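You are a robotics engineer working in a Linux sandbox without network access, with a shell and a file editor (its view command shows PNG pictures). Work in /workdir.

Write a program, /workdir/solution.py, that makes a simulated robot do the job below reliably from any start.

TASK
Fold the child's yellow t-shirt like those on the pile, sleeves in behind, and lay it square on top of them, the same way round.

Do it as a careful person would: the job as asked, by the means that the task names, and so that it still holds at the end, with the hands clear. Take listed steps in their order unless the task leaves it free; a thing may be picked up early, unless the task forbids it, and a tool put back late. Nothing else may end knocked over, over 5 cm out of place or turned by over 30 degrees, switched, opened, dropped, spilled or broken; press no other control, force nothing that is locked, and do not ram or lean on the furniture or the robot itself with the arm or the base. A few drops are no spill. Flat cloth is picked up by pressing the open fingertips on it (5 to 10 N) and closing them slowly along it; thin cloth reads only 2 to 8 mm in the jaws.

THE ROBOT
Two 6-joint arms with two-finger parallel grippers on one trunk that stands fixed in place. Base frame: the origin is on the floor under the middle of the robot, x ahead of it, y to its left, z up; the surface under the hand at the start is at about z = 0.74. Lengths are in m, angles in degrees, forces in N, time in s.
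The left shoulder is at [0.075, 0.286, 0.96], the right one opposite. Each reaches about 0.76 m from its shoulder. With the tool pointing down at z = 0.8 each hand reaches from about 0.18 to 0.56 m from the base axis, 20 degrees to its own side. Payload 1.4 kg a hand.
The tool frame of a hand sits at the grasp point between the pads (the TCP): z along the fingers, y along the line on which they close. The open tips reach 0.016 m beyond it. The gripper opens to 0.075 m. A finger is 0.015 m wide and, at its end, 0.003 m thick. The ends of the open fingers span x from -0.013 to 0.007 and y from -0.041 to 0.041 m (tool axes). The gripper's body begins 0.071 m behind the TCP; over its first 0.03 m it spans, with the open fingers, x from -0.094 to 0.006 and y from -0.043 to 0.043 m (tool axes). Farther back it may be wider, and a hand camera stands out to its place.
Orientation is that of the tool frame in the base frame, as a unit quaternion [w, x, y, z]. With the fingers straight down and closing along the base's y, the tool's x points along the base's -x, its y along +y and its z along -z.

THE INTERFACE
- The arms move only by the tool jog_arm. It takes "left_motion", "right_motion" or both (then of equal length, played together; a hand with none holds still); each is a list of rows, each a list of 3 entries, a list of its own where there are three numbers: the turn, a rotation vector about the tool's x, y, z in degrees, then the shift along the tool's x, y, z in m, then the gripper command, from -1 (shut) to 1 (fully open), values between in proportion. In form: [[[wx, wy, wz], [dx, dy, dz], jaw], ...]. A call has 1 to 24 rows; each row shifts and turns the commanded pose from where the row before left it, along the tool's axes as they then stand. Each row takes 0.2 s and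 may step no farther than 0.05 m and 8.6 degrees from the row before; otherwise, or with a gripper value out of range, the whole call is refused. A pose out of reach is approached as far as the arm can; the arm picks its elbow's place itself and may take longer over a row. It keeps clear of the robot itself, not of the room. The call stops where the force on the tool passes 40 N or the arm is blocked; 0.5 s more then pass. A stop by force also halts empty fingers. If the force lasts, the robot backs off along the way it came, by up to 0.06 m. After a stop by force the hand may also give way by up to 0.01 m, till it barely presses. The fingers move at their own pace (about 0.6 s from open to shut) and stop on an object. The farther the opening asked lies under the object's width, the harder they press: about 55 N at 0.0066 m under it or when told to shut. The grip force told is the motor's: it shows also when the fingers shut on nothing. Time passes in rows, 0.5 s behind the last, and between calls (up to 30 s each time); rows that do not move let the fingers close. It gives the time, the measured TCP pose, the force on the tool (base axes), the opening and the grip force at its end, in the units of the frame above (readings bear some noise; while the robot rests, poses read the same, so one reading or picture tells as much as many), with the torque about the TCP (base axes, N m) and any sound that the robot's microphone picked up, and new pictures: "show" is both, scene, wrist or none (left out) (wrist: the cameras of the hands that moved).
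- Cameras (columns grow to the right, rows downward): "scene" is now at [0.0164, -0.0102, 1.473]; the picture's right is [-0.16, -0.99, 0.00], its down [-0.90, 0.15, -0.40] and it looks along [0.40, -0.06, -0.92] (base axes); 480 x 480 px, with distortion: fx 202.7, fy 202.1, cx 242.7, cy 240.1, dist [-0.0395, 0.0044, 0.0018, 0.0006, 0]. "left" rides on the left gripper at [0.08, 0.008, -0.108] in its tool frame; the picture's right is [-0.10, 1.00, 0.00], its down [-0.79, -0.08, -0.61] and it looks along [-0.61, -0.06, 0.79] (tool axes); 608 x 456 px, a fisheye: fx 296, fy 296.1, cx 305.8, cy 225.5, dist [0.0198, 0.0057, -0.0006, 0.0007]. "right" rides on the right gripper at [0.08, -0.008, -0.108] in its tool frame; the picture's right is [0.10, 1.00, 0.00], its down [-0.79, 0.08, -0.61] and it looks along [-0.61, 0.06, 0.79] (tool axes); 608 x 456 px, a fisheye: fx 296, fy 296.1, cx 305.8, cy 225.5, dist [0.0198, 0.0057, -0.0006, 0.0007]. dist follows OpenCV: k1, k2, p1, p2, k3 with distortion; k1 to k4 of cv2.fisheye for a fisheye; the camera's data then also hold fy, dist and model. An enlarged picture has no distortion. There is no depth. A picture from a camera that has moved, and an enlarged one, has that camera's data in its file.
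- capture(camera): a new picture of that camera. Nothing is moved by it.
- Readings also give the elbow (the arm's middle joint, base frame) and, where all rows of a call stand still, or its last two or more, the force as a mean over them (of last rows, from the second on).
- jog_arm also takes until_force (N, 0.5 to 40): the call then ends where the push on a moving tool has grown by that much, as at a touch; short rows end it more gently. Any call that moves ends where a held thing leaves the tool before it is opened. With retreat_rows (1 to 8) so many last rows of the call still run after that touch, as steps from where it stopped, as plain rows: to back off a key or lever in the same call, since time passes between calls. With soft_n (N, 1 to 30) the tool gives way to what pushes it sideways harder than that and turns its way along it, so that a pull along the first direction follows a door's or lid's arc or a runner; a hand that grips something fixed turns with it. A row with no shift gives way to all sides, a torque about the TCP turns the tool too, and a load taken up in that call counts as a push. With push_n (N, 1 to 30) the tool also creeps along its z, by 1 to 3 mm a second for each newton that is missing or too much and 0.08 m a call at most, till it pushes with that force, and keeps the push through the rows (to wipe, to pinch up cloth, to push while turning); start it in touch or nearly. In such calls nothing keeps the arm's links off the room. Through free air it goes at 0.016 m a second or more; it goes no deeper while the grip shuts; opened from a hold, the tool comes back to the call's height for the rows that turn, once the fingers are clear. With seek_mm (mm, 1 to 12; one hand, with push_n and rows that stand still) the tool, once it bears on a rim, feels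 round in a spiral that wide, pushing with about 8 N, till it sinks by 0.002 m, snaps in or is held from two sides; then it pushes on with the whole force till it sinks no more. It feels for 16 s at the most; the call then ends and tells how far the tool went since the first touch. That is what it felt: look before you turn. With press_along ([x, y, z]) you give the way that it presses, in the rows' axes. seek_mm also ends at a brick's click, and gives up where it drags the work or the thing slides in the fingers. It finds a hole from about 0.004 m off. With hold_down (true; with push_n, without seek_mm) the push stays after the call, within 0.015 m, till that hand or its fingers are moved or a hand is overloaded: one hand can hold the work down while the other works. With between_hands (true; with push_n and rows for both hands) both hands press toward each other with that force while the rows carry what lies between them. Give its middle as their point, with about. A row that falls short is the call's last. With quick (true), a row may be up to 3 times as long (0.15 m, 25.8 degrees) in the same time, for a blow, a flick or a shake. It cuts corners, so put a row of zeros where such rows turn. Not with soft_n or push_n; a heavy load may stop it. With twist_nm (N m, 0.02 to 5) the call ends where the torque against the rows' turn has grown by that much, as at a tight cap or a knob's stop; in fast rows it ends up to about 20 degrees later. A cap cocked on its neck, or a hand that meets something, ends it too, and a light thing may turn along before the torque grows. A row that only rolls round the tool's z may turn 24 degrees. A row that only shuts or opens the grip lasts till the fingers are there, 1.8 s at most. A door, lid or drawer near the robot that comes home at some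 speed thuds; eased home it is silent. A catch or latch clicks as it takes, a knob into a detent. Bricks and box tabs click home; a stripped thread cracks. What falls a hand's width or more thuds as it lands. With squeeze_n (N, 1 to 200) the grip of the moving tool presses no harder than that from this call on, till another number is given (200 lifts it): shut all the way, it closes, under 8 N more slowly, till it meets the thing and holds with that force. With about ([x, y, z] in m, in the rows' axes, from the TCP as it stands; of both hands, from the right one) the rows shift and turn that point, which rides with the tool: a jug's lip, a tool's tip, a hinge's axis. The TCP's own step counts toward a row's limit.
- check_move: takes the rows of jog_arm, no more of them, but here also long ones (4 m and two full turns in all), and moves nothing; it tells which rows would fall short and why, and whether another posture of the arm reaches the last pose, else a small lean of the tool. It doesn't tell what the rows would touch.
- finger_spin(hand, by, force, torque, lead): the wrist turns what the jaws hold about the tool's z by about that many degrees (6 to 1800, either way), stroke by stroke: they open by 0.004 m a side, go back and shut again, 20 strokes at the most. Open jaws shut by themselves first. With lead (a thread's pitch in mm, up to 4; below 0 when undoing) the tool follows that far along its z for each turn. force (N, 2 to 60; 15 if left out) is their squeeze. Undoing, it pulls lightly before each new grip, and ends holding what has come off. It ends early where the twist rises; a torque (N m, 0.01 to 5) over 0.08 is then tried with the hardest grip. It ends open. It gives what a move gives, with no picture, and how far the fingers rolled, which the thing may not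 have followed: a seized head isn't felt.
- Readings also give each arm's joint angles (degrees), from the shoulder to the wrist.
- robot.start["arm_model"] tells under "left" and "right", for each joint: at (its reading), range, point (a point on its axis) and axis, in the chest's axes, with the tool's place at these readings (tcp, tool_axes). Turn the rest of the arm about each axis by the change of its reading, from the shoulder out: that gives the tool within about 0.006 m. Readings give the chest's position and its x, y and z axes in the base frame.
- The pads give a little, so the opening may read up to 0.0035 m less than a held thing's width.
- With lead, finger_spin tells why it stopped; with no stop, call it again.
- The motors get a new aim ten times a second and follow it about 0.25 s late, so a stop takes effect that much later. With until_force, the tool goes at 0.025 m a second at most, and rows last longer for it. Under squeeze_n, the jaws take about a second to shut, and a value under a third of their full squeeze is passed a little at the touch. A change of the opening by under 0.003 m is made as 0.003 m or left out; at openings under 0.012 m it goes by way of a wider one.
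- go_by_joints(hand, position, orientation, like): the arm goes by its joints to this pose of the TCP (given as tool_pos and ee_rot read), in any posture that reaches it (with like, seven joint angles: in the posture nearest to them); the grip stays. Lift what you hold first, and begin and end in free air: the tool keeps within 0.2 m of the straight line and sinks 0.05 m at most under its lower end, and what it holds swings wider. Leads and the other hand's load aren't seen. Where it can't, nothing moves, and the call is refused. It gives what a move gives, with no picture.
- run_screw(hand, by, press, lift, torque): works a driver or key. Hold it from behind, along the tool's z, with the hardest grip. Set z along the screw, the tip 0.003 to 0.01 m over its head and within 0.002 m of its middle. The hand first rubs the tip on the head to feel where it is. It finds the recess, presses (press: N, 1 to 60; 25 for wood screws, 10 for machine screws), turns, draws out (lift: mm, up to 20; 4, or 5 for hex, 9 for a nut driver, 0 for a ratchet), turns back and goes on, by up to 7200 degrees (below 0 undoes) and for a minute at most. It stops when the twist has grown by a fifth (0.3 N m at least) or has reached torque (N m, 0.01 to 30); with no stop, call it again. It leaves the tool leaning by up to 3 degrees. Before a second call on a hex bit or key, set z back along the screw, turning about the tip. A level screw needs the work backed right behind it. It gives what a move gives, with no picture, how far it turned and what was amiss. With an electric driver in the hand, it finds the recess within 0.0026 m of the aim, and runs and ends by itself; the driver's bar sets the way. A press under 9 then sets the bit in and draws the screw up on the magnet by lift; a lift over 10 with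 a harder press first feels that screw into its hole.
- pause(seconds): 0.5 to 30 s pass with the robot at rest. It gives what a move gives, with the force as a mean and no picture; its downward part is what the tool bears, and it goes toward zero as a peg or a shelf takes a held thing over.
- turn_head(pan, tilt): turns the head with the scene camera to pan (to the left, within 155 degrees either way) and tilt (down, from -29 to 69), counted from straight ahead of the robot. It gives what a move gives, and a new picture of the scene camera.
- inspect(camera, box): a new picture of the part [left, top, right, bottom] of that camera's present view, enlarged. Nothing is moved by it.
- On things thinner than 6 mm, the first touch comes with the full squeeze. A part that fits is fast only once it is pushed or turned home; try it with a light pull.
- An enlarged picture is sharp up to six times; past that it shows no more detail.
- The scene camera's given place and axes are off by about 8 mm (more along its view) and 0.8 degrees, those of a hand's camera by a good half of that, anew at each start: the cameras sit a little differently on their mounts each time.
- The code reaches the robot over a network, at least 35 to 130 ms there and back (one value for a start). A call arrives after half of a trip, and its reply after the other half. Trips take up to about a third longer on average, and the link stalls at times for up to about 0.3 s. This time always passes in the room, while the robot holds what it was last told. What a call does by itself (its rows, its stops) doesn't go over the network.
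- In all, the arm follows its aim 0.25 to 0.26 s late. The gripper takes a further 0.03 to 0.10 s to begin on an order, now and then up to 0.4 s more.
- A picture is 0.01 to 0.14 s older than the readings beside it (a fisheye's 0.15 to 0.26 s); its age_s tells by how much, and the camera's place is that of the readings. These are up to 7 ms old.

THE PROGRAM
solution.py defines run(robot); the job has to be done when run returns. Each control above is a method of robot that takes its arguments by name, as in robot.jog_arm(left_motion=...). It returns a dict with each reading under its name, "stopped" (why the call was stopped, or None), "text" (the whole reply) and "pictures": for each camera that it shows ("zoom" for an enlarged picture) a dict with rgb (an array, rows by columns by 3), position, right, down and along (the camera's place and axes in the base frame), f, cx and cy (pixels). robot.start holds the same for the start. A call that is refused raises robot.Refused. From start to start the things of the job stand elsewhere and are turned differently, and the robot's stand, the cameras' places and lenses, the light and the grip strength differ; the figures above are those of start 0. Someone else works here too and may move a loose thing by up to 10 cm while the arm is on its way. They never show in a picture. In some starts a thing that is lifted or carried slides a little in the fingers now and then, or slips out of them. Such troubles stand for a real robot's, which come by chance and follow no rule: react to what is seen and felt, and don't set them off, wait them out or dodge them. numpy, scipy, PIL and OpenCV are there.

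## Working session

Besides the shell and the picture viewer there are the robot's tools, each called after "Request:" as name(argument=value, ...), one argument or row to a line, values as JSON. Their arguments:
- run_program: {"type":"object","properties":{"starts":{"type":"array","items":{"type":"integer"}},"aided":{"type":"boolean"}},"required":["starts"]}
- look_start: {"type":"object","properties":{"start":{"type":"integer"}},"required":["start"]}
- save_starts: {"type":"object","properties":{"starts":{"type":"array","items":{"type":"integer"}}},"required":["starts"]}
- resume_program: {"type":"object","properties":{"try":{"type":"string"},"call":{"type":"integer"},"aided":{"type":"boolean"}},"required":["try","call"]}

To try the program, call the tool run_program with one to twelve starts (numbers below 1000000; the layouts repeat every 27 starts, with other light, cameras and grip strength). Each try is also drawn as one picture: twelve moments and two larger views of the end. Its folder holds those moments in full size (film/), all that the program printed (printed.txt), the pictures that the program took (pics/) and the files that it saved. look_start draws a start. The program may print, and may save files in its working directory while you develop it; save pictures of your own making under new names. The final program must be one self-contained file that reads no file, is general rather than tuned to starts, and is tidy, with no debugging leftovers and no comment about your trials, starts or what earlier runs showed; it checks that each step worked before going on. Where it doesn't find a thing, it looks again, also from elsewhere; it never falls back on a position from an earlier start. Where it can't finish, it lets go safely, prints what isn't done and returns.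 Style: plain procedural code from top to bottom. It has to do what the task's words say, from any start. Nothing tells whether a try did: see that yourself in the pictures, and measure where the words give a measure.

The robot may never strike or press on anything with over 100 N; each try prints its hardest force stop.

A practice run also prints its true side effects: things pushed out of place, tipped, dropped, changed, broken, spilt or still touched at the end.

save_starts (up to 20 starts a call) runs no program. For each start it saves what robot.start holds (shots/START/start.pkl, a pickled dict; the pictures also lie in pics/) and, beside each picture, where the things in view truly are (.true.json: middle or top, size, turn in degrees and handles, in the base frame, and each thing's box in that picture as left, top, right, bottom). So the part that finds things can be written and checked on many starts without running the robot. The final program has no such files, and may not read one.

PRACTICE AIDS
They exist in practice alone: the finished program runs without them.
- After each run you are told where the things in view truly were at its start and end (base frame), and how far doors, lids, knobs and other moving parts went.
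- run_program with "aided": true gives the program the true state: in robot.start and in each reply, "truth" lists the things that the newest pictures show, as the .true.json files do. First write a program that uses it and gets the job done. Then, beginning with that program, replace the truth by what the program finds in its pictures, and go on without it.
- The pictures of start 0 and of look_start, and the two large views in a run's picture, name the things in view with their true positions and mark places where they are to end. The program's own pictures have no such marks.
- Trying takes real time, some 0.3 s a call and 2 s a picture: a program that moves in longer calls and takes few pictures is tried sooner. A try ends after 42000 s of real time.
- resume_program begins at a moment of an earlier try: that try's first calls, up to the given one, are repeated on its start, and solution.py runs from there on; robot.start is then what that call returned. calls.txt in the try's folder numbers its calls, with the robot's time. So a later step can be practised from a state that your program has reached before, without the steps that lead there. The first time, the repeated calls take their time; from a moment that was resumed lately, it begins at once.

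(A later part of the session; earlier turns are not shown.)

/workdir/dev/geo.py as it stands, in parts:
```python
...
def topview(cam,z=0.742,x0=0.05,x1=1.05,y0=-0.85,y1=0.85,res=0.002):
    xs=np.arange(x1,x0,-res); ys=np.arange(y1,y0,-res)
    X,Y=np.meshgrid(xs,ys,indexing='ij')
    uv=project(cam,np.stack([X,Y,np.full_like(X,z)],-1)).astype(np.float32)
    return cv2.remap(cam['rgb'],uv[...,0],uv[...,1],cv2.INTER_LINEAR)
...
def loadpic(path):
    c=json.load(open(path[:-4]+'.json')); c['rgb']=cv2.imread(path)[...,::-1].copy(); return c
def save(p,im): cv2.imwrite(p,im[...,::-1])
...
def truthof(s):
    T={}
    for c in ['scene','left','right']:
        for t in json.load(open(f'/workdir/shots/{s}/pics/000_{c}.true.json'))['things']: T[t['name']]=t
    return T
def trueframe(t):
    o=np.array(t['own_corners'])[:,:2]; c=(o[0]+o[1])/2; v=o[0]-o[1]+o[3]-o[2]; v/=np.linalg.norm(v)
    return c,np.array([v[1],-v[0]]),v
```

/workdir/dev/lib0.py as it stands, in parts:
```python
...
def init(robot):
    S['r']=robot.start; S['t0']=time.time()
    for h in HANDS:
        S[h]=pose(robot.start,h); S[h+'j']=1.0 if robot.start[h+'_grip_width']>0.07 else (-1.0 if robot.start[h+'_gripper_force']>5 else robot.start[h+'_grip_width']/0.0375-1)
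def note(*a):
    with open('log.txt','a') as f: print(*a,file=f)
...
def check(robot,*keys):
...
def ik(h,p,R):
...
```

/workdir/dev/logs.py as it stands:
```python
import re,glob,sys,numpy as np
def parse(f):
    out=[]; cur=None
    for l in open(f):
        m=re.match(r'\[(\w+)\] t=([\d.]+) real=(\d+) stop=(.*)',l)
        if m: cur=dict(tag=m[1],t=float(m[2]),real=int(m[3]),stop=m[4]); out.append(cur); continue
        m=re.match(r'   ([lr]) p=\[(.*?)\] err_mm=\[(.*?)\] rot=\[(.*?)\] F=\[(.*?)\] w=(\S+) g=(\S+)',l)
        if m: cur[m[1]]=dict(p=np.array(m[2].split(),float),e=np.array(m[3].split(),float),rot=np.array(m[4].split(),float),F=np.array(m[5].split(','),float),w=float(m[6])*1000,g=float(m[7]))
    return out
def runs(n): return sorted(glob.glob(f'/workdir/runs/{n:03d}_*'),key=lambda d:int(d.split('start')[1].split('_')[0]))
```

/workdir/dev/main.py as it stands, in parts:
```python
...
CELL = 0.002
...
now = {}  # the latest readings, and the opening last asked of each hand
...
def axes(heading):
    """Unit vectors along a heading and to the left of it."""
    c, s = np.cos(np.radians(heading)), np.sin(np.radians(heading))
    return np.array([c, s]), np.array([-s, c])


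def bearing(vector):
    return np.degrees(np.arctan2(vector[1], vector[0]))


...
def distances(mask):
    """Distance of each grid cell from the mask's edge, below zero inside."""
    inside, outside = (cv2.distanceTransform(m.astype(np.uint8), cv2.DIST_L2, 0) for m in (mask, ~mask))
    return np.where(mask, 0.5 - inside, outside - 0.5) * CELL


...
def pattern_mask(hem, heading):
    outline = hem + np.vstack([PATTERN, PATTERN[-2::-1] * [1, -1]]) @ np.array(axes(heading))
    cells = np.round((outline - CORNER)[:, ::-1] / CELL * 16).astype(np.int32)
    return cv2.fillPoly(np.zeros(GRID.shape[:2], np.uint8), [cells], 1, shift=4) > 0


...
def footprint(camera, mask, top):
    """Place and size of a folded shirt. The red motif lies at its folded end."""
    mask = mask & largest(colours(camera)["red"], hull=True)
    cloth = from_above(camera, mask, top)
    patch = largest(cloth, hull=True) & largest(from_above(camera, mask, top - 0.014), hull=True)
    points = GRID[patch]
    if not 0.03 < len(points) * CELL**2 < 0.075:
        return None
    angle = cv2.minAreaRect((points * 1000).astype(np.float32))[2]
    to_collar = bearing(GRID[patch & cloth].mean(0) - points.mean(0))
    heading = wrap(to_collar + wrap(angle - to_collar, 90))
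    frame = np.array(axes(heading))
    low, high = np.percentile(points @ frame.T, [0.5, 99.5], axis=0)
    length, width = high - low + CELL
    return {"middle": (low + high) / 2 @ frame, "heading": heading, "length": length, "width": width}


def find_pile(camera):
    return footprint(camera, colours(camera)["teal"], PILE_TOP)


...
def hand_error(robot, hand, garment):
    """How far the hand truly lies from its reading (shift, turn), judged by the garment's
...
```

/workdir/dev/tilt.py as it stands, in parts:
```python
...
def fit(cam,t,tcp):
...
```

View /workdir/start0/pics/000_scene.png

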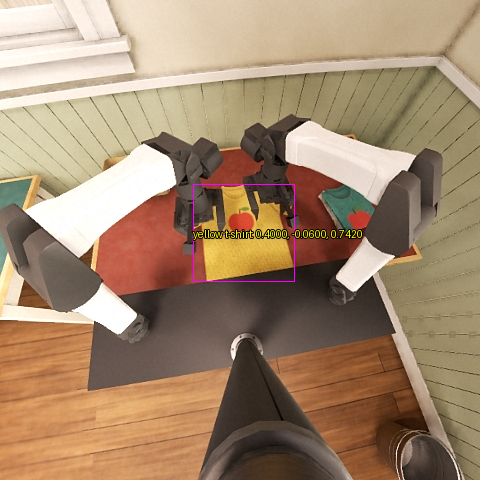

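```bash
cd /workdir; python3 -c "
import json
for t in json.load(open('shots/0/pics/000_scene.true.json'))['things']: print(t)
"; ls runs | tail -15; ls runs/019_start0 runs/019_start0/pics; cat dev/tilt.py; nproc
```

```text
{'name': 'yellow t-shirt', 'centre': [0.4, -0.06, 0.742], 'corners': [[0.169, 0.107, 0.742], [0.168, -0.226, 0.742], [0.514, -0.313, 0.743], [0.515, 0.192, 0.743]], 'top_z': 0.748, 'own_corners': [[0.169, 0.107, 0.742], [0.168, -0.226, 0.742], [0.514, -0.313, 0.743], [0.515, 0.192, 0.743]], 'lies_open': 1.0, 'neck': [0.603, -0.06, 0.742], 'box': [193, 184, 294, 281]}
016_start9
017_start0
018_start0
019_start0
019_start1
019_start12
019_start14
019_start21
019_start24
019_start3
019_start4
019_start5
019_start6
019_start8
019_start9
runs/019_start0:
calls.txt
film
film.png
log.txt
pics
printed.txt
solution.py

runs/019_start0/pics:
000_left.json
000_left.png
000_right.json
000_right.png
000_scene.json
000_scene.png
001_scene.json
001_scene.png
003_zoom.json
003_zoom.png
014_scene.json
014_scene.png
024_zoom.json
024_zoom.png
025_zoom.json
025_zoom.png
038_zoom.json
038_zoom.png
052_zoom.json
052_zoom.png
064_zoom.json
064_zoom.png
import sys; sys.path.insert(0,'dev')
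from geo import *
from scipy.optimize import least_squares
from scipy.spatial.transform import Rotation as Rot
np.set_printoptions(precision=1,suppress=True)
def edgepts(rgb):
    f=cv2.GaussianBlur(rgb,(0,0),1.0).astype(float); R,G,B=f[...,0],f[...,1],f[...,2]; s=R+G+B+1
    yel=((G-B)/s>0.16)&(G>0.62*R); red=(G<0.62*R)&(R>35)
    n,l,st,_=cv2.connectedComponentsWithStats(yel.astype(np.uint8)); yel=np.isin(l,[i for i in range(1,n) if st[i,4]>400])
    e=yel&~cv2.erode(yel.astype(np.uint8),np.ones((3,3))).astype(bool)&cv2.dilate(red.astype(np.uint8),np.ones((5,5))).astype(bool)
    return np.argwhere(e)[:,::-1]
def fit(cam,t,tcp):
    c,u,v=trueframe(t); D=rays(cam,edgepts(cam['rgb'])[::3]); C=np.array(cam['position'])
    def res(x,D):
        r=Rot.from_rotvec(np.radians(x[:3])); d=r.apply(D); o=tcp+r.apply(C-tcp)+x[3:]/1000
        P=(o+d*((0.743-o[2])/np.minimum(d[:,2],-1e-3))[:,None])[:,:2]-c
        return polydist(np.c_[P@u,P@v],OUT)*1000
    D=D[np.abs(res(np.zeros(6),D))<45]
    x=least_squares(lambda x:np.r_[res(x,D),x[3:]/8],np.zeros(6),loss='soft_l1',f_scale=2).x
    x=least_squares(lambda x:np.r_[res(x,D),x[3:]/8],x,loss='cauchy',f_scale=1.5).x
    return x,np.median(np.abs(res(x,D)))
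if __name__=='__main__':
  for s in [0,1,2,3,4,5,6,7,8,9,10,11,28,55,82,109]:
    d=pickle.load(open(f'shots/{s}/start.pkl','rb')); t=truthof(s)['yellow t-shirt']
    print(s,*[f"{h} {x} {e:.1f} |" for h in ['left','right'] for x,e in [fit(d['pictures'][h],t,np.array(d[h+'_tool_pos']))]])
  t=truthof(1)['yellow t-shirt']
  for f,p in [('004_start1/pics/006_left.png',[0.2489,0.1688,0.8015]),('004_start1/pics/006_right.png',[0.244,-0.0897,0.8038])]:
    print(f,fit(loadpic('runs/'+f),t,np.array(p)))
2
```

```bash
cd /workdir; cat > /tmp/t.py <<'EOF'
import sys,glob; sys.path.insert(0,'/workdir/dev')
import main as M, numpy as np, cv2
from geo import *
from logs import runs
np.set_printoptions(precision=3,suppress=True,linewidth=170)
ims=[]
for d in runs(19):
    s=int(d.split('start')[1]); z=sorted(glob.glob(d+'/pics/*zoom.png'))
    T=truthof(s); t=T.get('folded teal t-shirt')
    cam=loadpic(z[2]); r=M.find_pile(cam)
    print(s,r and {k:np.round(v,3) for k,v in r.items()}, t and {k:t[k] for k in t if k!='box'})
    if len(ims)<6:
        im=topview(cam,0.782,r['middle'][0]-0.2,r['middle'][0]+0.2,r['middle'][1]-0.2,r['middle'][1]+0.2,0.001)
        a,b=M.axes(r['heading'])
        for L,W,c in((r['length'],r['width'],(255,255,0)),(0.229,0.189,(255,0,255))):
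            P=np.array([i*a*L/2+j*b*W/2 for i,j in((1,1),(1,-1),(-1,-1),(-1,1))]); cv2.polylines(im,[np.int32(200-P[:,::-1]*1000)],True,c,1)
        ims.append(im)
save('/tmp/a.png',np.vstack([np.hstack(ims[:3]),np.hstack(ims[3:6])]))
EOF
python3 /tmp/t.py
```

```text
0 {'middle': array([ 0.405, -0.521]), 'heading': np.float64(10.125), 'length': np.float64(0.205), 'width': np.float64(0.167)} None
1 {'middle': array([ 0.367, -0.384]), 'heading': np.float64(-1.364), 'length': np.float64(0.209), 'width': np.float64(0.172)} {'name': 'folded teal t-shirt', 'centre': [0.369, -0.398, 0.771], 'size': [0.189, 0.229, 0.021], 'yaw': -93.0, 'tilt': 0, 'foot_top_z': [0.761, 0.782]}
3 {'middle': array([ 0.355, -0.459]), 'heading': np.float64(3.576), 'length': np.float64(0.209), 'width': np.float64(0.17)} {'name': 'folded teal t-shirt', 'centre': [0.354, -0.462, 0.771], 'size': [0.189, 0.229, 0.021], 'yaw': -87.0, 'tilt': 0, 'foot_top_z': [0.761, 0.782]}
4 {'middle': array([ 0.408, -0.45 ]), 'heading': np.float64(-15.642), 'length': np.float64(0.208), 'width': np.float64(0.175)} {'name': 'folded teal t-shirt', 'centre': [0.422, -0.437, 0.771], 'size': [0.189, 0.229, 0.021], 'yaw': -105.0, 'tilt': 0, 'foot_top_z': [0.761, 0.782]}
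5 {'middle': array([ 0.437, -0.394]), 'heading': np.float64(26.565), 'length': np.float64(0.213), 'width': np.float64(0.171)} {'name': 'folded teal t-shirt', 'centre': [0.441, -0.393, 0.771], 'size': [0.189, 0.229, 0.021], 'yaw': -65.0, 'tilt': 0, 'foot_top_z': [0.761, 0.782]}
6 {'middle': array([ 0.344, -0.447]), 'heading': np.float64(-11.31), 'length': np.float64(0.203), 'width': np.float64(0.167)} {'name': 'folded teal t-shirt', 'centre': [0.361, -0.462, 0.771], 'size': [0.189, 0.229, 0.021], 'yaw': -101.0, 'tilt': 0, 'foot_top_z': [0.761, 0.782]}
8 {'middle': array([ 0.341, -0.423]), 'heading': np.float64(12.095), 'length': np.float64(0.211), 'width': np.float64(0.171)} {'name': 'folded teal t-shirt', 'centre': [0.35, -0.418, 0.771], 'size': [0.189, 0.229, 0.021], 'yaw': -79.0, 'tilt': 0, 'foot_top_z': [0.761, 0.782]}
9 {'middle': array([ 0.391, -0.41 ]), 'heading': np.float64(-3.013), 'length': np.float64(0.208), 'width': np.float64(0.172)} {'name': 'folded teal t-shirt', 'centre': [0.392, -0.407, 0.771], 'size': [0.189, 0.229, 0.021], 'yaw': -94.0, 'tilt': 0, 'foot_top_z': [0.761, 0.782]}
12 {'middle': array([ 0.312, -0.505]), 'heading': np.float64(-14.036), 'length': np.float64(0.205), 'width': np.float64(0.17)} {'name': 'folded teal t-shirt', 'centre': [0.321, -0.515, 0.771], 'size': [0.189, 0.229, 0.021], 'yaw': -104.0, 'tilt': 0, 'foot_top_z': [0.761, 0.782]}
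14 {'middle': array([ 0.424, -0.312]), 'heading': np.float64(3.576), 'length': np.float64(0.208), 'width': np.float64(0.173)} {'name': 'folded teal t-shirt', 'centre': [0.434, -0.3, 0.771], 'size': [0.189, 0.229, 0.021], 'yaw': -87.0, 'tilt': 0, 'foot_top_z': [0.761, 0.782]}
21 {'middle': array([ 0.336, -0.381]), 'heading': np.float64(7.595), 'length': np.float64(0.211), 'width': np.float64(0.173)} {'name': 'folded teal t-shirt', 'centre': [0.333, -0.381, 0.771], 'size': [0.189, 0.229, 0.021], 'yaw': -83.0, 'tilt': 0, 'foot_top_z': [0.761, 0.782]}
24 {'middle': array([ 0.416, -0.465]), 'heading': np.float64(-23.499), 'length': np.float64(0.214), 'width': np.float64(0.179)} {'name': 'folded teal t-shirt', 'centre': [0.411, -0.443, 0.771], 'size': [0.189, 0.229, 0.021], 'yaw': -114.0, 'tilt': 0, 'foot_top_z': [0.761, 0.782]}Traceback (most recent call last):
  File "/tmp/t.py", line 18, in <module>
    save('/tmp/a.png',np.vstack([np.hstack(ims[:3]),np.hstack(ims[3:6])]))
                                 ~~~~~~~~~^^^^^^^^^
    return _nx.concatenate(arrs, 1, dtype=dtype, casting=casting)
           ~~~~~~~~~~~~~~~^^^^^^^^^^^^^^^^^^^^^^^^^^^^^^^^^^^^^^^
ValueError: all the input array dimensions except for the concatenation axis must match exactly, but along dimension 0, the array at index 0 has size 401 and the array at index 2 has size 400
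```

View /tmp/a.png

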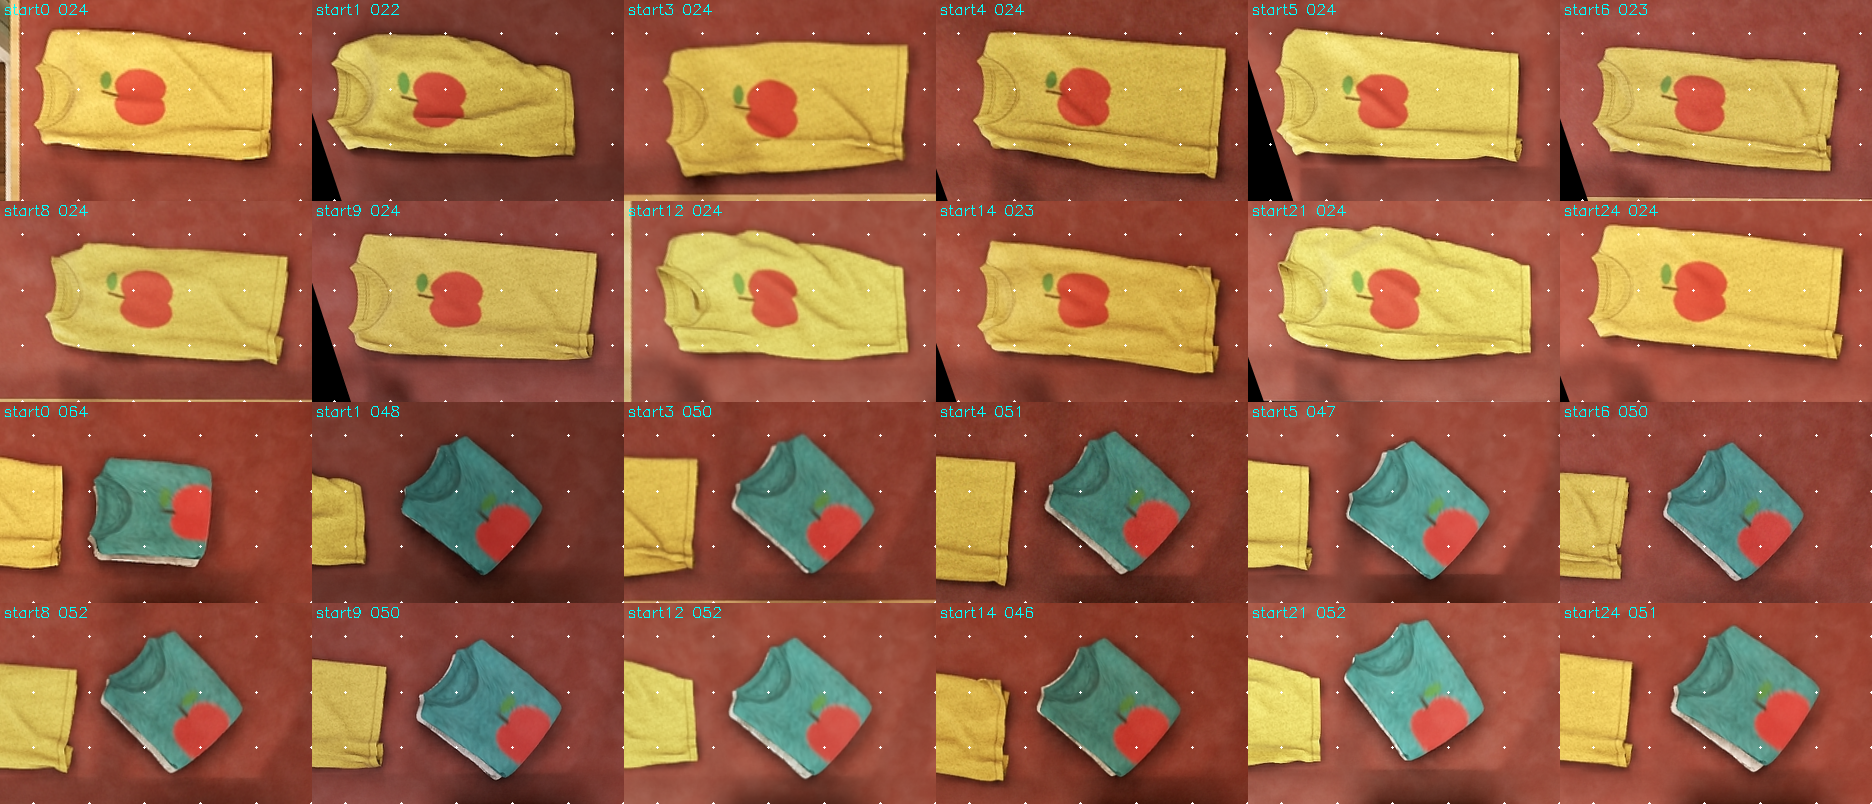

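```bash
cd /workdir; sed -i 's/ims.append(im)/ims.append(im[:400,:400])/; s/^    print(s,r.*$/    pass/' /tmp/t.py; python3 /tmp/t.py
```

```text
(no output)
```

View /tmp/a.png

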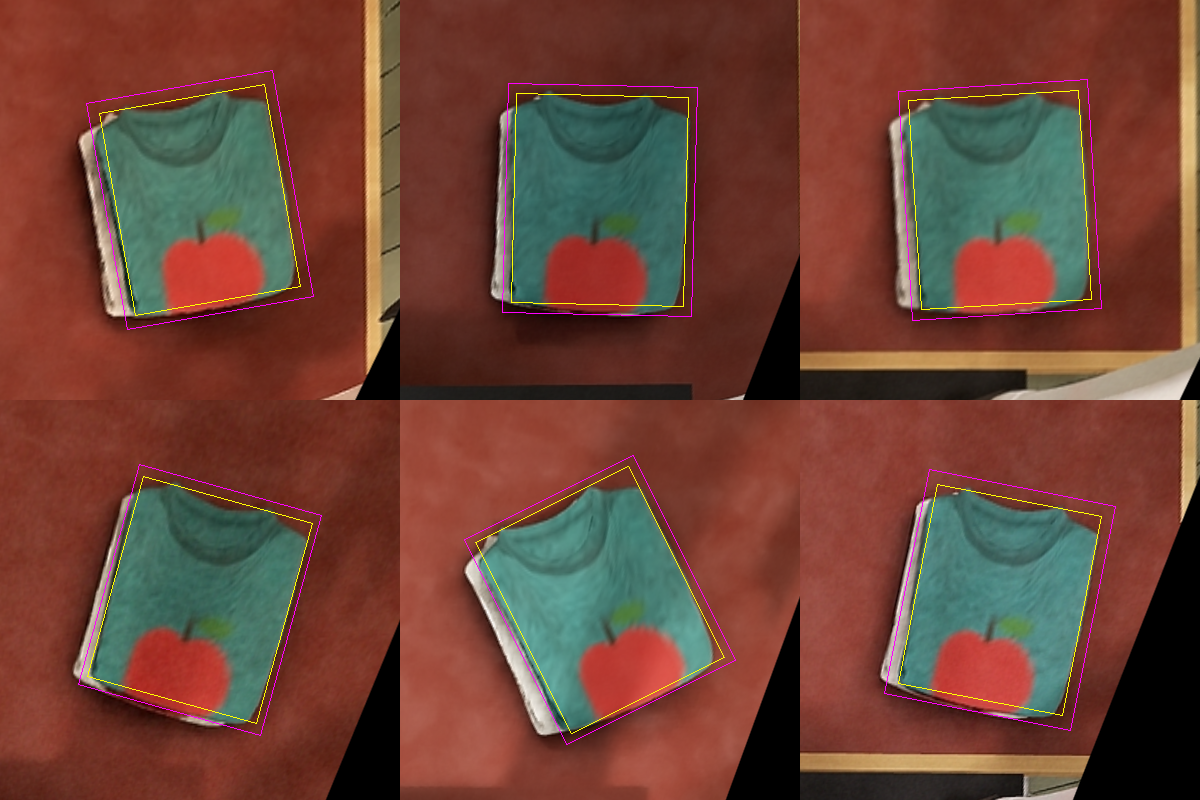

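```bash
cd /workdir; python3 - <<'EOF'
import re
s=open('dev/main.py').read()
s=s.replace("    length, width = high - low + CELL\n","    length, width = high - low + 0.021  # the rounded edges lie outside the flat top\n")
open('dev/main.py','w').write(s)
EOF
cat > /tmp/t.py <<'EOF'
import sys,glob,time; sys.path.insert(0,'/workdir/dev')
import main as M, numpy as np, cv2, pickle
from geo import *
from scipy.spatial.transform import Rotation as Rot
import tilt
np.set_printoptions(precision=1,suppress=True,linewidth=170)
class R:
    def __init__(s,d): s.d=d
    def capture(s,camera): return {'pictures':s.d['pictures']}
for s in [0,1,2,3,4,5,6,7,8,9,10,11,16,28,55,82]:
    d=pickle.load(open(f'shots/{s}/start.pkl','rb')); t=truthof(s)['yellow t-shirt']
    c,u,v=trueframe(t); M.now.update(d)
    g={'edges':M.distances(M.pattern_mask(c,M.bearing(u))),'top':M.TABLE}
    out=f'{s}'
    for h in M.HANDS:
        t0=time.time(); M.now['fit']=None; e=M.hand_error(R(d),h,g); dt=time.time()-t0
        x,_=tilt.fit(d['pictures'][h],t,np.array(d[h+'_tool_pos']))
        f=M.now['fit']
        out+=f" | {h} "+(f"{'ok ' if e else 'BAD'} {f[1][:3]*1000} {np.degrees(f[1][3:])} {f[2]:.2f} {f[3]:.1f}" if f else 'none')+f" old {x[3:]} {x[:3]} {dt:.1f}s"
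    print(out)
EOF
python3 /tmp/t.py
```

```text
0 | left ok  [ 2.2 -2.6  3.2] [-2.9  0.7 -2.1] 0.86 0.6 old [-0.4 -4.8  3.1] [-2.7  0.4 -1.9] 0.1s | right ok  [-6.8  1.4  5.9] [ 1.9 -3.9  4.5] 0.75 0.5 old [-5.4  4.2  5.3] [ 1.3 -3.7  4.4] 0.1s
1 | left ok  [ 0.9  0.7 -1.7] [-0.7 -0.5 -0.4] 0.95 0.6 old [ 1.6 -2.4 -0.4] [-0.3 -0.4 -0.3] 0.0s | right ok  [-5.2 -6.5 10.1] [-0.7  2.2 -1.4] 0.86 0.5 old [-3.8 -5.2 10.7] [-0.9  2.2 -1.2] 0.0s
2 | left ok  [2.6 0.7 0.7] [0.9 1.7 5.4] 0.89 0.6 old [ 2.  -1.6  0.4] [1.1 1.5 5.5] 0.0s | right ok  [ 2.7 -6.9  7.9] [-4.1  4.4 -2.5] 0.84 0.5 old [ 2.3 -9.   5.6] [-3.8  4.1 -2.3] 0.0s
3 | left ok  [0.2 6.6 6.6] [-0.3  4.   3.2] 0.88 0.6 old [0.9 4.5 4.7] [-0.3  3.8  3.1] 0.1s | right ok  [-2.4 -0.3  3.9] [-0.7  0.8 -0.6] 0.84 0.6 old [-2.4 -2.4 -0.4] [-0.2  0.4 -0.7] 0.0s
4 | left ok  [-8.2  0.1  4.3] [-0.7  1.5 -0.3] 0.79 0.6 old [-6.2 -0.9  4.7] [-0.6  1.7 -0.4] 0.0s | right ok  [ 3.8 -2.4  3.4] [-0.9  0.2  2.4] 0.79 0.6 old [ 4.8 -0.1  3.8] [-1.4  0.3  2.5] 0.1s
5 | left ok  [-2.8 -6.4 10.7] [1.3 0.5 0.8] 0.87 0.6 old [-4.4 -5.9  6. ] [ 1.1 -0.1  0.8] 0.0s | right ok  [ 4.  -2.6 -0.8] [ 1.2 -2.8 -0.4] 0.79 0.6 old [ 3.8  2.1 -1.7] [ 0.5 -2.8 -0.7] 0.0s
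6 | left ok  [ 3.  -1.5  5.2] [ 0.2  0.6 -0.7] 0.88 0.6 old [ 4.8 -2.4  5. ] [ 0.1  0.8 -0.8] 0.0s | right ok  [10.7 -1.   1. ] [-1.2 -1.1 -2.5] 0.85 0.7 old [10.7 -1.8 -1.5] [-1.  -1.4 -2.3] 0.1s
7 | left ok  [-0.2  2.8 14.2] [0.4 4.3 4.5] 0.86 0.6 old [ 0.4  2.  10.8] [0.3 4.1 4.5] 0.0s | right ok  [ 3.6 -1.8  7.6] [-0.2  2.4  1. ] 0.88 0.7 old [ 3.1 -2.9  2.7] [0.  1.9 1.3] 0.0s
8 | left ok  [ 2.9 -4.4  1.4] [-0.9 -4.5  1. ] 0.87 0.5 old [ 3.6 -4.4  0.2] [-1.  -4.5  0.8] 0.0s | right ok  [-13.6  -2.9   1.2] [-0.3 -3.  -1.6] 0.77 0.6 old [-11.3   0.3   1.2] [-0.7 -2.6 -1.8] 0.0s
9 | left ok  [1.  1.1 6.7] [-2.6  1.4 -1.5] 0.82 0.7 old [ 0.4 -0.8  7. ] [-2.3  1.3 -1.4] 0.0s | right ok  [0.5 0.6 3.4] [-0.6 -1.4 -2.6] 0.77 0.6 old [-3.6 -0.4  1.4] [-0.4 -2.  -2.1] 0.0s
10 | left ok  [0.  4.4 7.3] [ 1.6 -1.3  3.1] 0.91 0.6 old [0.8 2.8 6.9] [ 1.7 -1.4  3.1] 0.0s | right ok  [-8.5  0.7  9. ] [ 2.9 -0.5  2.3] 0.91 0.5 old [ -9.4   5.4 -10. ] [ 2.1 -2.7  2.1] 0.0s
11 | left ok  [-0.1 12.7  3.6] [2.5 2.7 2.7] 0.88 0.5 old [-0.4 12.9 -2.2] [2.1 2.  2.6] 0.0s | right ok  [2.1 2.5 2.9] [ 1.6 -1.1  0.3] 0.73 0.7 old [3.6 3.1 2.1] [ 1.6 -0.8 -0. ] 0.1s
16 | left ok  [-10.2   1.4   1.5] [-0.6 -2.8 -0.9] 0.95 0.6 old [-8.4 -1.5  0.3] [-0.4 -2.6 -1. ] 0.1s | right ok  [-8.9  3.7 10.1] [-0.6  0.7  1. ] 0.83 0.5 old [-6.5  3.   7.8] [-0.3  0.8  1. ] 0.1s
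28 | left ok  [-1.6  3.1 -5.5] [-1.6 -0.2  0.8] 0.91 0.5 old [-1.3  1.3 -2.4] [-1.3 -0.2  1. ] 0.1s | right ok  [  2.3 -14.6  -6.8] [ 0.9  2.6 -1.8] 0.82 0.5 old [ -3.7 -10.1 -13.3] [-0.4  0.9 -1.5] 0.1s
55 | left ok  [ 2.6  2.5 -4.1] [-0.8 -0.7  0.3] 0.83 0.6 old [ 4.   0.2 -1.6] [-0.4 -0.5  0.4] 0.1s | right ok  [ 0.5 -6.8  0.3] [-0.   2.2 -1.4] 0.86 0.5 old [ 1.6 -6.2  1.6] [-0.2  2.3 -1.3] 0.0s
82 | left ok  [-0.3  5.8 -2.1] [-0.9 -0.4  1. ] 0.89 0.5 old [ 0.1  4.9 -0.5] [-0.8 -0.2  1.2] 0.0s | right ok  [-4.2 -3.5  0.9] [-0.3  1.8 -1.5] 0.86 0.5 old [-2.9 -3.4 -1.7] [-0.3  1.9 -1.5] 0.0s
```

```bash
cd /workdir; cat dev/ik.py; sed -n 1,80p dev/lib0.py; cat runs/019_start0/calls.txt | head -20
```

```text
import numpy as np
def ik(h,p,R):
    s=1 if h=='left' else -1
    W=np.asarray(p)+R@np.array([-0.044,0,-0.1663])-np.array([0.06,0.3*s,0.96])
    hd=np.arctan2(W[1],W[0]); er=np.array([np.cos(hd),np.sin(hd),0]); et=np.array([-er[1],er[0],0])
    z=R[:,2]; side=np.arcsin(np.clip(z@et,-1,1)); t=np.arctan2(z@er,-z[2])
    r=W@er-0.02-0.074*np.sin(t); zz=W[2]+0.074*np.cos(t)
    d=np.hypot(r,zz); a,b=0.264,0.25224
    c=np.clip((a*a+d*d-b*b)/(2*a*d),-1,1); e=np.clip((a*a+b*b-d*d)/(2*a*b),-1,1)
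    q2=np.arctan2(r,zz)-np.arccos(c)
    q4=np.pi-np.arccos(e)+np.arctan2(0.06,0.245)
    q5=np.pi-t-q2-q4
    x0=-(np.cos(t)*er+np.sin(t)*np.array([0,0,1])); y0=np.cross(z,x0)
    roll=np.arctan2(R[:,0]@y0,R[:,0]@x0)
    return np.degrees([-s*hd,q2,q4,q5,np.pi/2+s*side,-s*roll]),d
import numpy as np, cv2, time
from scipy.spatial.transform import Rotation as Rot, Slerp
np.set_printoptions(precision=4,suppress=True,linewidth=160)
DOWN=np.diag([-1.,1,-1])
HANDS=('left','right')
S={}
def ori(yaw=0,tilt=0,heading=None):
    """tool turned by yaw about the vertical, then fingers leaned by tilt toward heading"""
    if heading is None: heading=yaw
    h=np.radians(heading)
    return (Rot.from_rotvec(np.radians(tilt)*np.array([np.sin(h),-np.cos(h),0]))*Rot.from_euler('z',yaw,degrees=True)).as_matrix()@DOWN
def pose(r,h):
    q=r[h+'_ee_rot']; return np.array(r[h+'_tool_pos']),Rot.from_quat([q[1],q[2],q[3],q[0]]).as_matrix()
def init(robot):
    S['r']=robot.start; S['t0']=time.time()
    for h in HANDS:
        S[h]=pose(robot.start,h); S[h+'j']=1.0 if robot.start[h+'_grip_width']>0.07 else (-1.0 if robot.start[h+'_gripper_force']>5 else robot.start[h+'_grip_width']/0.0375-1)
def note(*a):
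    with open('log.txt','a') as f: print(*a,file=f)
def log(tag,r=None):
    r=r or S['r']
    s=f"[{tag}] t={r['time_s']:.1f} real={time.time()-S['t0']:.0f} stop={r['stopped']}"
    for h in HANDS:
        p,R=pose(r,h)
        e=Rot.from_matrix(R@S[h][1].T).as_rotvec(degrees=True)
        s+=f"\n   {h[0]} p={p} err_mm={np.round((p-S[h][0])*1000,1)} rot={np.round(e,1)} F={r[h+'_force']} w={r[h+'_grip_width']} g={r[h+'_gripper_force']}"
    note(s)
def play(robot,tracks,**kw):
    """tracks: hand -> list of (p,R,jaw), one per row"""
    n=len(next(iter(tracks.values())))
    for i in range(0,n,24):
        a={}
        for h,tr in tracks.items():
            rows=[]
            for p,R,j in tr[i:i+24]:
                p0,R0=S[h]
                rows.append([Rot.from_matrix(R0.T@R).as_rotvec(degrees=True).tolist(),(R0.T@(p-p0)).tolist(),float(j)])
                S[h]=(np.array(p),R); S[h+'j']=j
            a[h+'_motion']=rows
        k=dict(kw)
        if i+24<n: k.pop('show',None)
        r=robot.jog_arm(**a,**k); S['r']=r
        if r['stopped']: break
    return r
def line(a,b,n,j):
    sl=Slerp([0,1],Rot.from_matrix([a[1],b[1]]))
    return [(a[0]+(b[0]-a[0])*t,sl(t).as_matrix(),j) for t in np.arange(1,n+1)/n]
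def goto(robot,step=0.04,turn=7.5,hold=0,**kw):
    goals={h:kw.pop(h) for h in HANDS if h in kw}
    n=1; G={}
    for h,g in goals.items():
        p=np.array(g[0],float) if g[0] is not None else S[h][0]
        R=g[1] if len(g)>1 and g[1] is not None else S[h][1]
        j=g[2] if len(g)>2 else S[h+'j']
        G[h]=(p,R,j)
        n=max(n,int(np.ceil(np.linalg.norm(p-S[h][0])/step)),int(np.ceil(np.degrees(Rot.from_matrix(S[h][1].T@R).magnitude())/turn)))
    return play(robot,{h:line(S[h],g,n,g[2])+[g]*hold for h,g in G.items()},**kw)
def jaw(w): return w/0.0375-1
def sync():
    for h in HANDS: S[h]=pose(S['r'],h)
def curve(keys,step=0.025,turn=7.5):
    """keys: list of dicts hand->(p,R,jaw) ; straight pieces"""
    cur={h:(S[h][0],S[h][1],S[h+'j']) for h in keys[0]}; tr={h:[] for h in cur}
    for k in keys:
        n=1; G={}
        for h in cur:
            g=k.get(h,(None,))
            G[h]=(np.array(g[0],float) if g[0] is not None else cur[h][0], g[1] if len(g)>1 and g[1] is not None else cur[h][1], g[2] if len(g)>2 else cur[h][2])
            n=max(n,int(np.ceil(np.linalg.norm(G[h][0]-cur[h][0])/k.get('step',step)-1e-6)),int(np.ceil(np.degrees(Rot.from_matrix(cur[h][1].T@G[h][1]).magnitude())/turn)))
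        for h in cur: tr[h]+=line(cur[h],G[h],n,G[h][2])
        cur=G
    return tr
def move(robot,*keys,step=0.04,**kw):
    sync(); return play(robot,curve(keys,step),**kw)
def tipz(R,w):
    return max((R@np.array([x,y,0.016]))[2]*-1 for x in (-0.013,0.007) for y in (-w/2-0.003,w/2+0.003))
def pinch(robot,w=0.04,z=0.743,push=7,nclose=5,show=None,**g):
    """g: hand=(xy,R): xy is where the fingertips meet"""
    def at(h,dz):
        xy,R=g[h]; t=R@np.array([-0.003,0,0.016])
1 1.2 s turn_head
2 4.2 s jog_arm
3 4.2 s inspect
4 7.0 s jog_arm
5 7.1 s check_move
6 8.9 s jog_arm
7 9.6 s jog_arm
8 12.8 s jog_arm
9 12.9 s check_move
10 18.5 s jog_arm
11 19.9 s jog_arm
12 20.0 s check_move
13 22.4 s jog_arm
14 22.5 s check_move
15 25.1 s jog_arm
16 26.9 s jog_arm
17 29.1 s jog_arm
18 31.6 s jog_arm
19 31.7 s inspect
20 31.8 s inspect
```

```bash
cd /workdir; cat > dev/dry2.py <<'EOF'
# dry run of dev/main.py with ideal perception; optional probe output
import sys,pickle,json,os,traceback,numpy as np
sys.path.insert(0,'/workdir/dev')
from scipy.spatial.transform import Rotation as Rot
from geo import truthof,trueframe
from ik import ik
import main as M
np.set_printoptions(precision=3,suppress=True,linewidth=170)
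def homeof(n):
    for k in range(n%27,330,27):
        if os.path.exists(f'/workdir/shots/{k}'):
            t=truthof(k).get('folded teal t-shirt')
            if t: return np.array(t['centre'][:2]),t['yaw']+90
    return {0:(np.array([0.41,-0.52]),10),26:(np.array([0.55,-0.45]),0)}.get(n,(np.array([0.45,-0.55]),0))
CALLS=[]
class Fake:
    class Refused(Exception): pass
    def __init__(s,n):
        s.start=pickle.load(open(f'/workdir/shots/{n}/start.pkl','rb')); s.r=dict(s.start); s.n=0; s.num=n; s.bad=[]
    def jog_arm(s,**k):
        r=dict(s.r); s.n+=1; rows=[]
        f=sys._getframe(1); names=[]
        while f: names.append(f.f_code.co_name); f=f.f_back
        tag='/'.join([a for a in names if a not in('jog','try_move','move','carry_cloth','<module>','run','dry')][:2])
        n=len(k.get('left_motion') or k['right_motion']); assert 1<=n<=24
        for i in range(n):
            for h in ['left','right']:
                if h+'_motion' not in k: continue
                q=r[h+'_ee_rot']; R=Rot.from_quat([q[1],q[2],q[3],q[0]]); p=np.array(r[h+'_tool_pos'])
                w,d,j=k[h+'_motion'][i]
                assert np.linalg.norm(w)<8.6 and np.linalg.norm(d)<0.05 and -1<=j<=1,(w,d,j)
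                p=p+R.apply(d); R=R*Rot.from_rotvec(w,degrees=True)
                a,dd=ik(h,p,R.as_matrix())
                if dd>0.5155 or abs(a[3])>88 or abs(a[5])>118 or a[2]>175 or not 2<a[4]<178: s.bad.append(f'{s.n} {tag} {h} {p.round(3)} {a.round(0)} {dd:.3f}')
                q=R.as_quat(); r[h+'_ee_rot']=[q[3],*q[:3]]; r[h+'_tool_pos']=p.tolist(); r[h+'_grip_width']=max(0.0035,(j+1)*0.0375)
            if i%4==3 or i==n-1: rows.append([np.round(r[h+x],4).tolist() for h in('left','right') for x in('_tool_pos','_ee_rot')])
        CALLS.append((s.num,tag,rows))
        r['time_s']+=n*0.2+0.6; s.r=r; return r
    def turn_head(s,**k): return s.r
    def pause(s,**k): return s.r
push,carry=M.push_pile,M.carry_pile
def dry(n,verbose=False):
    f=Fake(n); c,u,v=trueframe(truthof(n)['yellow t-shirt']); mid,hd=homeof(n); P={'middle':mid,'heading':hd,'length':0.229,'width':0.189}; ops=[]
    hem=np.array([max(0.375,c[0]+0.075),0.035]); a,b=M.axes(M.LANE)
    pts=hem+np.stack(np.mgrid[0:0.43:0.004,-0.095:0.096:0.005],-1).reshape(-1,2)@np.array([a,b])
    def search(robot,finder,name,*near):
        if finder is M.find_shirt: return {'hem':c,'heading':M.bearing(u)}
        if finder is M.find_strip: return {'hem':hem,'heading':M.LANE,'length':0.43,'widths':np.full(9,0.19),'points':pts}
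        return dict(P)
    def pp(robot,size,way,places):
        push(robot,size,way,places); P['middle'],P['heading']=places[-1]; ops.append(f"push{P['middle'].round(2)}{P['heading']:.0f}")
    def cp(robot,size,pile,goal,gh):
        carry(robot,size,pile,goal,gh); P['middle']=goal; P['heading']=gh-0.1*(gh-pile['heading']); ops.append(f"carry{P['middle'].round(2)}{P['heading']:.0f}")
    M.search=search; M.push_pile=pp; M.carry_pile=cp; M.hand_error=lambda *a:(np.zeros(3),np.eye(3))
    try: M.run(f); e=''
    except M.Unfinished as x: e='UNFINISHED '+str(x)
    print(n,mid.round(2),round(hd),'t',round(f.r['time_s']),'bad',len(f.bad),e,' '.join(ops) if verbose else len(ops))
    seen=set()
    for b in f.bad:
        k=b.split()[0]
        if k not in seen: seen.add(k); print('     ',b)
if __name__=='__main__':
    args=[a for a in sys.argv[1:] if a[0]!='-']
    for n in map(int,args) if args else range(27): dry(n,'-v' in sys.argv)
    if '-p' in sys.argv:
        open('/workdir/solution.py','w').write(open('/workdir/dev/lib0.py').read()+f"\nCALLS={CALLS}\n"+'''
def run(robot):
    init(robot); bad=0
    def P(p,q): return (p,Rot.from_quat([q[1],q[2],q[3],q[0]]).as_matrix())
    for i,(n,tag,rows) in enumerate(CALLS):
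        if i and CALLS[i-1][0]==n: rows=CALLS[i-1][2][-1:]+rows
        ks=[dict(left=P(r[0],r[1]),right=P(r[2],r[3])) for r in rows]
        try: t=check(robot,*ks)['text']
        except Exception as e: t='short ERR '+str(e)
        if 'short' in t: bad+=1; note(n,i,tag,len(ks),t[:330],'\\n     ',[(r[0],r[2]) for r in rows])
    note('bad',bad,'of',len(CALLS))
''')
EOF
python3 dev/dry2.py 2>&1 | cut -c1-220 | head -90; grep -n "def check" -A14 dev/lib0.py
```

```text
0 [ 0.41 -0.52] 10 t 62 bad 0 UNFINISHED the left arm can't reach [ 0.28 -0.1   0.77] 1
1 [ 0.37 -0.4 ] -3 t 59 bad 0 UNFINISHED the left arm can't reach [ 0.28 -0.1   0.77] 1
2 [ 0.43 -0.46] 29 t 36 bad 0 UNFINISHED the right arm can't reach [ 0.5  -0.59  0.87] 0
3 [ 0.35 -0.46] 3 t 59 bad 0 UNFINISHED the left arm can't reach [ 0.28 -0.1   0.77] 1
4 [ 0.42 -0.44] -15 t 60 bad 0 UNFINISHED the left arm can't reach [ 0.28 -0.1   0.77] 1
5 [ 0.44 -0.39] 25 t 59 bad 0 UNFINISHED the left arm can't reach [ 0.28 -0.1   0.77] 1
6 [ 0.36 -0.46] -11 t 59 bad 0 UNFINISHED the left arm can't reach [ 0.28 -0.1   0.77] 1
7 [ 0.39 -0.47] 2 t 59 bad 0 UNFINISHED the left arm can't reach [ 0.28 -0.1   0.77] 1
8 [ 0.35 -0.42] 11 t 59 bad 0 UNFINISHED the left arm can't reach [ 0.28 -0.1   0.77] 1
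9 [ 0.39 -0.41] -4 t 58 bad 0 UNFINISHED the left arm can't reach [ 0.28 -0.1   0.77] 1
10 [ 0.55 -0.33] -21 t 74 bad 0 UNFINISHED the left arm can't reach [ 0.28 -0.1   0.77] 2
11 [ 0.41 -0.58] 20 t 36 bad 0 UNFINISHED the right arm can't reach [ 0.46 -0.71  0.87] 0
12 [ 0.32 -0.52] -14 t 61 bad 0 UNFINISHED the left arm can't reach [ 0.28 -0.1   0.77] 1
13 [ 0.42 -0.44] -11 t 59 bad 0 UNFINISHED the left arm can't reach [ 0.28 -0.1   0.77] 1
14 [ 0.43 -0.3 ] 3 t 56 bad 0 UNFINISHED the left arm can't reach [ 0.29 -0.11  0.77] 1
15 [ 0.38 -0.51] -7 t 59 bad 0 UNFINISHED the left arm can't reach [ 0.28 -0.1   0.77] 1
16 [ 0.44 -0.54] -4 t 60 bad 0 UNFINISHED the left arm can't reach [ 0.27 -0.1   0.77] 1
17 [ 0.53 -0.51] 8 t 59 bad 0 UNFINISHED the left arm can't reach [ 0.27 -0.14  0.77] 1
18 [ 0.53 -0.52] -20 t 75 bad 0 UNFINISHED the left arm can't reach [ 0.28 -0.1   0.77] 2
19 [ 0.54 -0.35] 25 t 74 bad 0 UNFINISHED the left arm can't reach [ 0.28 -0.1   0.77] 2
20 [ 0.37 -0.46] -5 t 59 bad 0 UNFINISHED the left arm can't reach [ 0.28 -0.1   0.77] 1
21 [ 0.33 -0.38] 7 t 58 bad 0 UNFINISHED the left arm can't reach [ 0.28 -0.1   0.77] 1
22 [ 0.36 -0.42] -23 t 59 bad 0 UNFINISHED the left arm can't reach [ 0.28 -0.1   0.77] 1
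23 [ 0.37 -0.26] 10 t 4 bad 0 UNFINISHED the right arm can't reach [0.29 0.2  0.75] 0
24 [ 0.41 -0.44] -24 t 60 bad 0 UNFINISHED the left arm can't reach [ 0.27 -0.1   0.77] 1
25 [ 0.38 -0.39] -23 t 59 bad 0 UNFINISHED the left arm can't reach [ 0.28 -0.1   0.77] 1
26 [ 0.47 -0.47] -25 t 74 bad 0 UNFINISHED the left arm can't reach [ 0.28 -0.1   0.77] 2
102:def check(robot,*keys):
103-    sync(); a={}
104-    for h in keys[0]:
105-        p0,R0=S[h]; rows=[]
106-        for k in keys:
107-            p,R=np.array(k[h][0],float),k[h][1]
108-            rows.append([Rot.from_matrix(R0.T@R).as_rotvec(degrees=True).tolist(),(R0.T@(p-p0)).tolist(),1.0]); p0,R0=p,R
109-        a[h+'_motion']=rows
110-    return robot.check_move(**a)
111-def ik(h,p,R):
112-    s=1 if h=='left' else -1
113-    W=np.asarray(p)+R@np.array([-0.044,0,-0.1663])-np.array([0.06,0.3*s,0.96])
114-    hd=np.arctan2(W[1],W[0]); er=np.array([np.cos(hd),np.sin(hd),0]); et=np.array([-er[1],er[0],0])
115-    z=R[:,2]; side=np.arcsin(np.clip(z@et,-1,1)); t=np.arctan2(z@er,-z[2])
116-    r=W@er-0.02-0.074*np.sin(t); zz=W[2]+0.074*np.cos(t)
--
154:def checked(robot,*keys,**kw):
155-    ks=[{h:(k[h][0],k[h][1]) for h in HANDS if h in k} for k in keys]
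156-    t=check(robot,*ks)['text']
157-    if 'short' in t: note('CHECK',t[:400])
158-    return move(robot,*keys,**kw)
159-def look(robot):
160-    return robot.inspect(camera='scene',box=[140,130,380,370])['pictures']['zoom']
161-def still(hs,n=1): return [{h:(None,) for h in hs}]*n
162-def pinch(robot,w=0.05,z=0.743,push=8,nclose=3,show=None,hover=0.04,**g):
163-    def at(h,dz):
164-        xy,R=g[h]; t=R@np.array([-0.003,0,0.016])
165-        return ([xy[0]-t[0],xy[1]-t[1],z+tipz(R,w)+dz],R,jaw(w))
166-    checked(robot,{h:at(h,hover) for h in g},step=0.048)
167-    move(robot,{h:at(h,0.006) for h in g}); log('above')
168-    sync()
```

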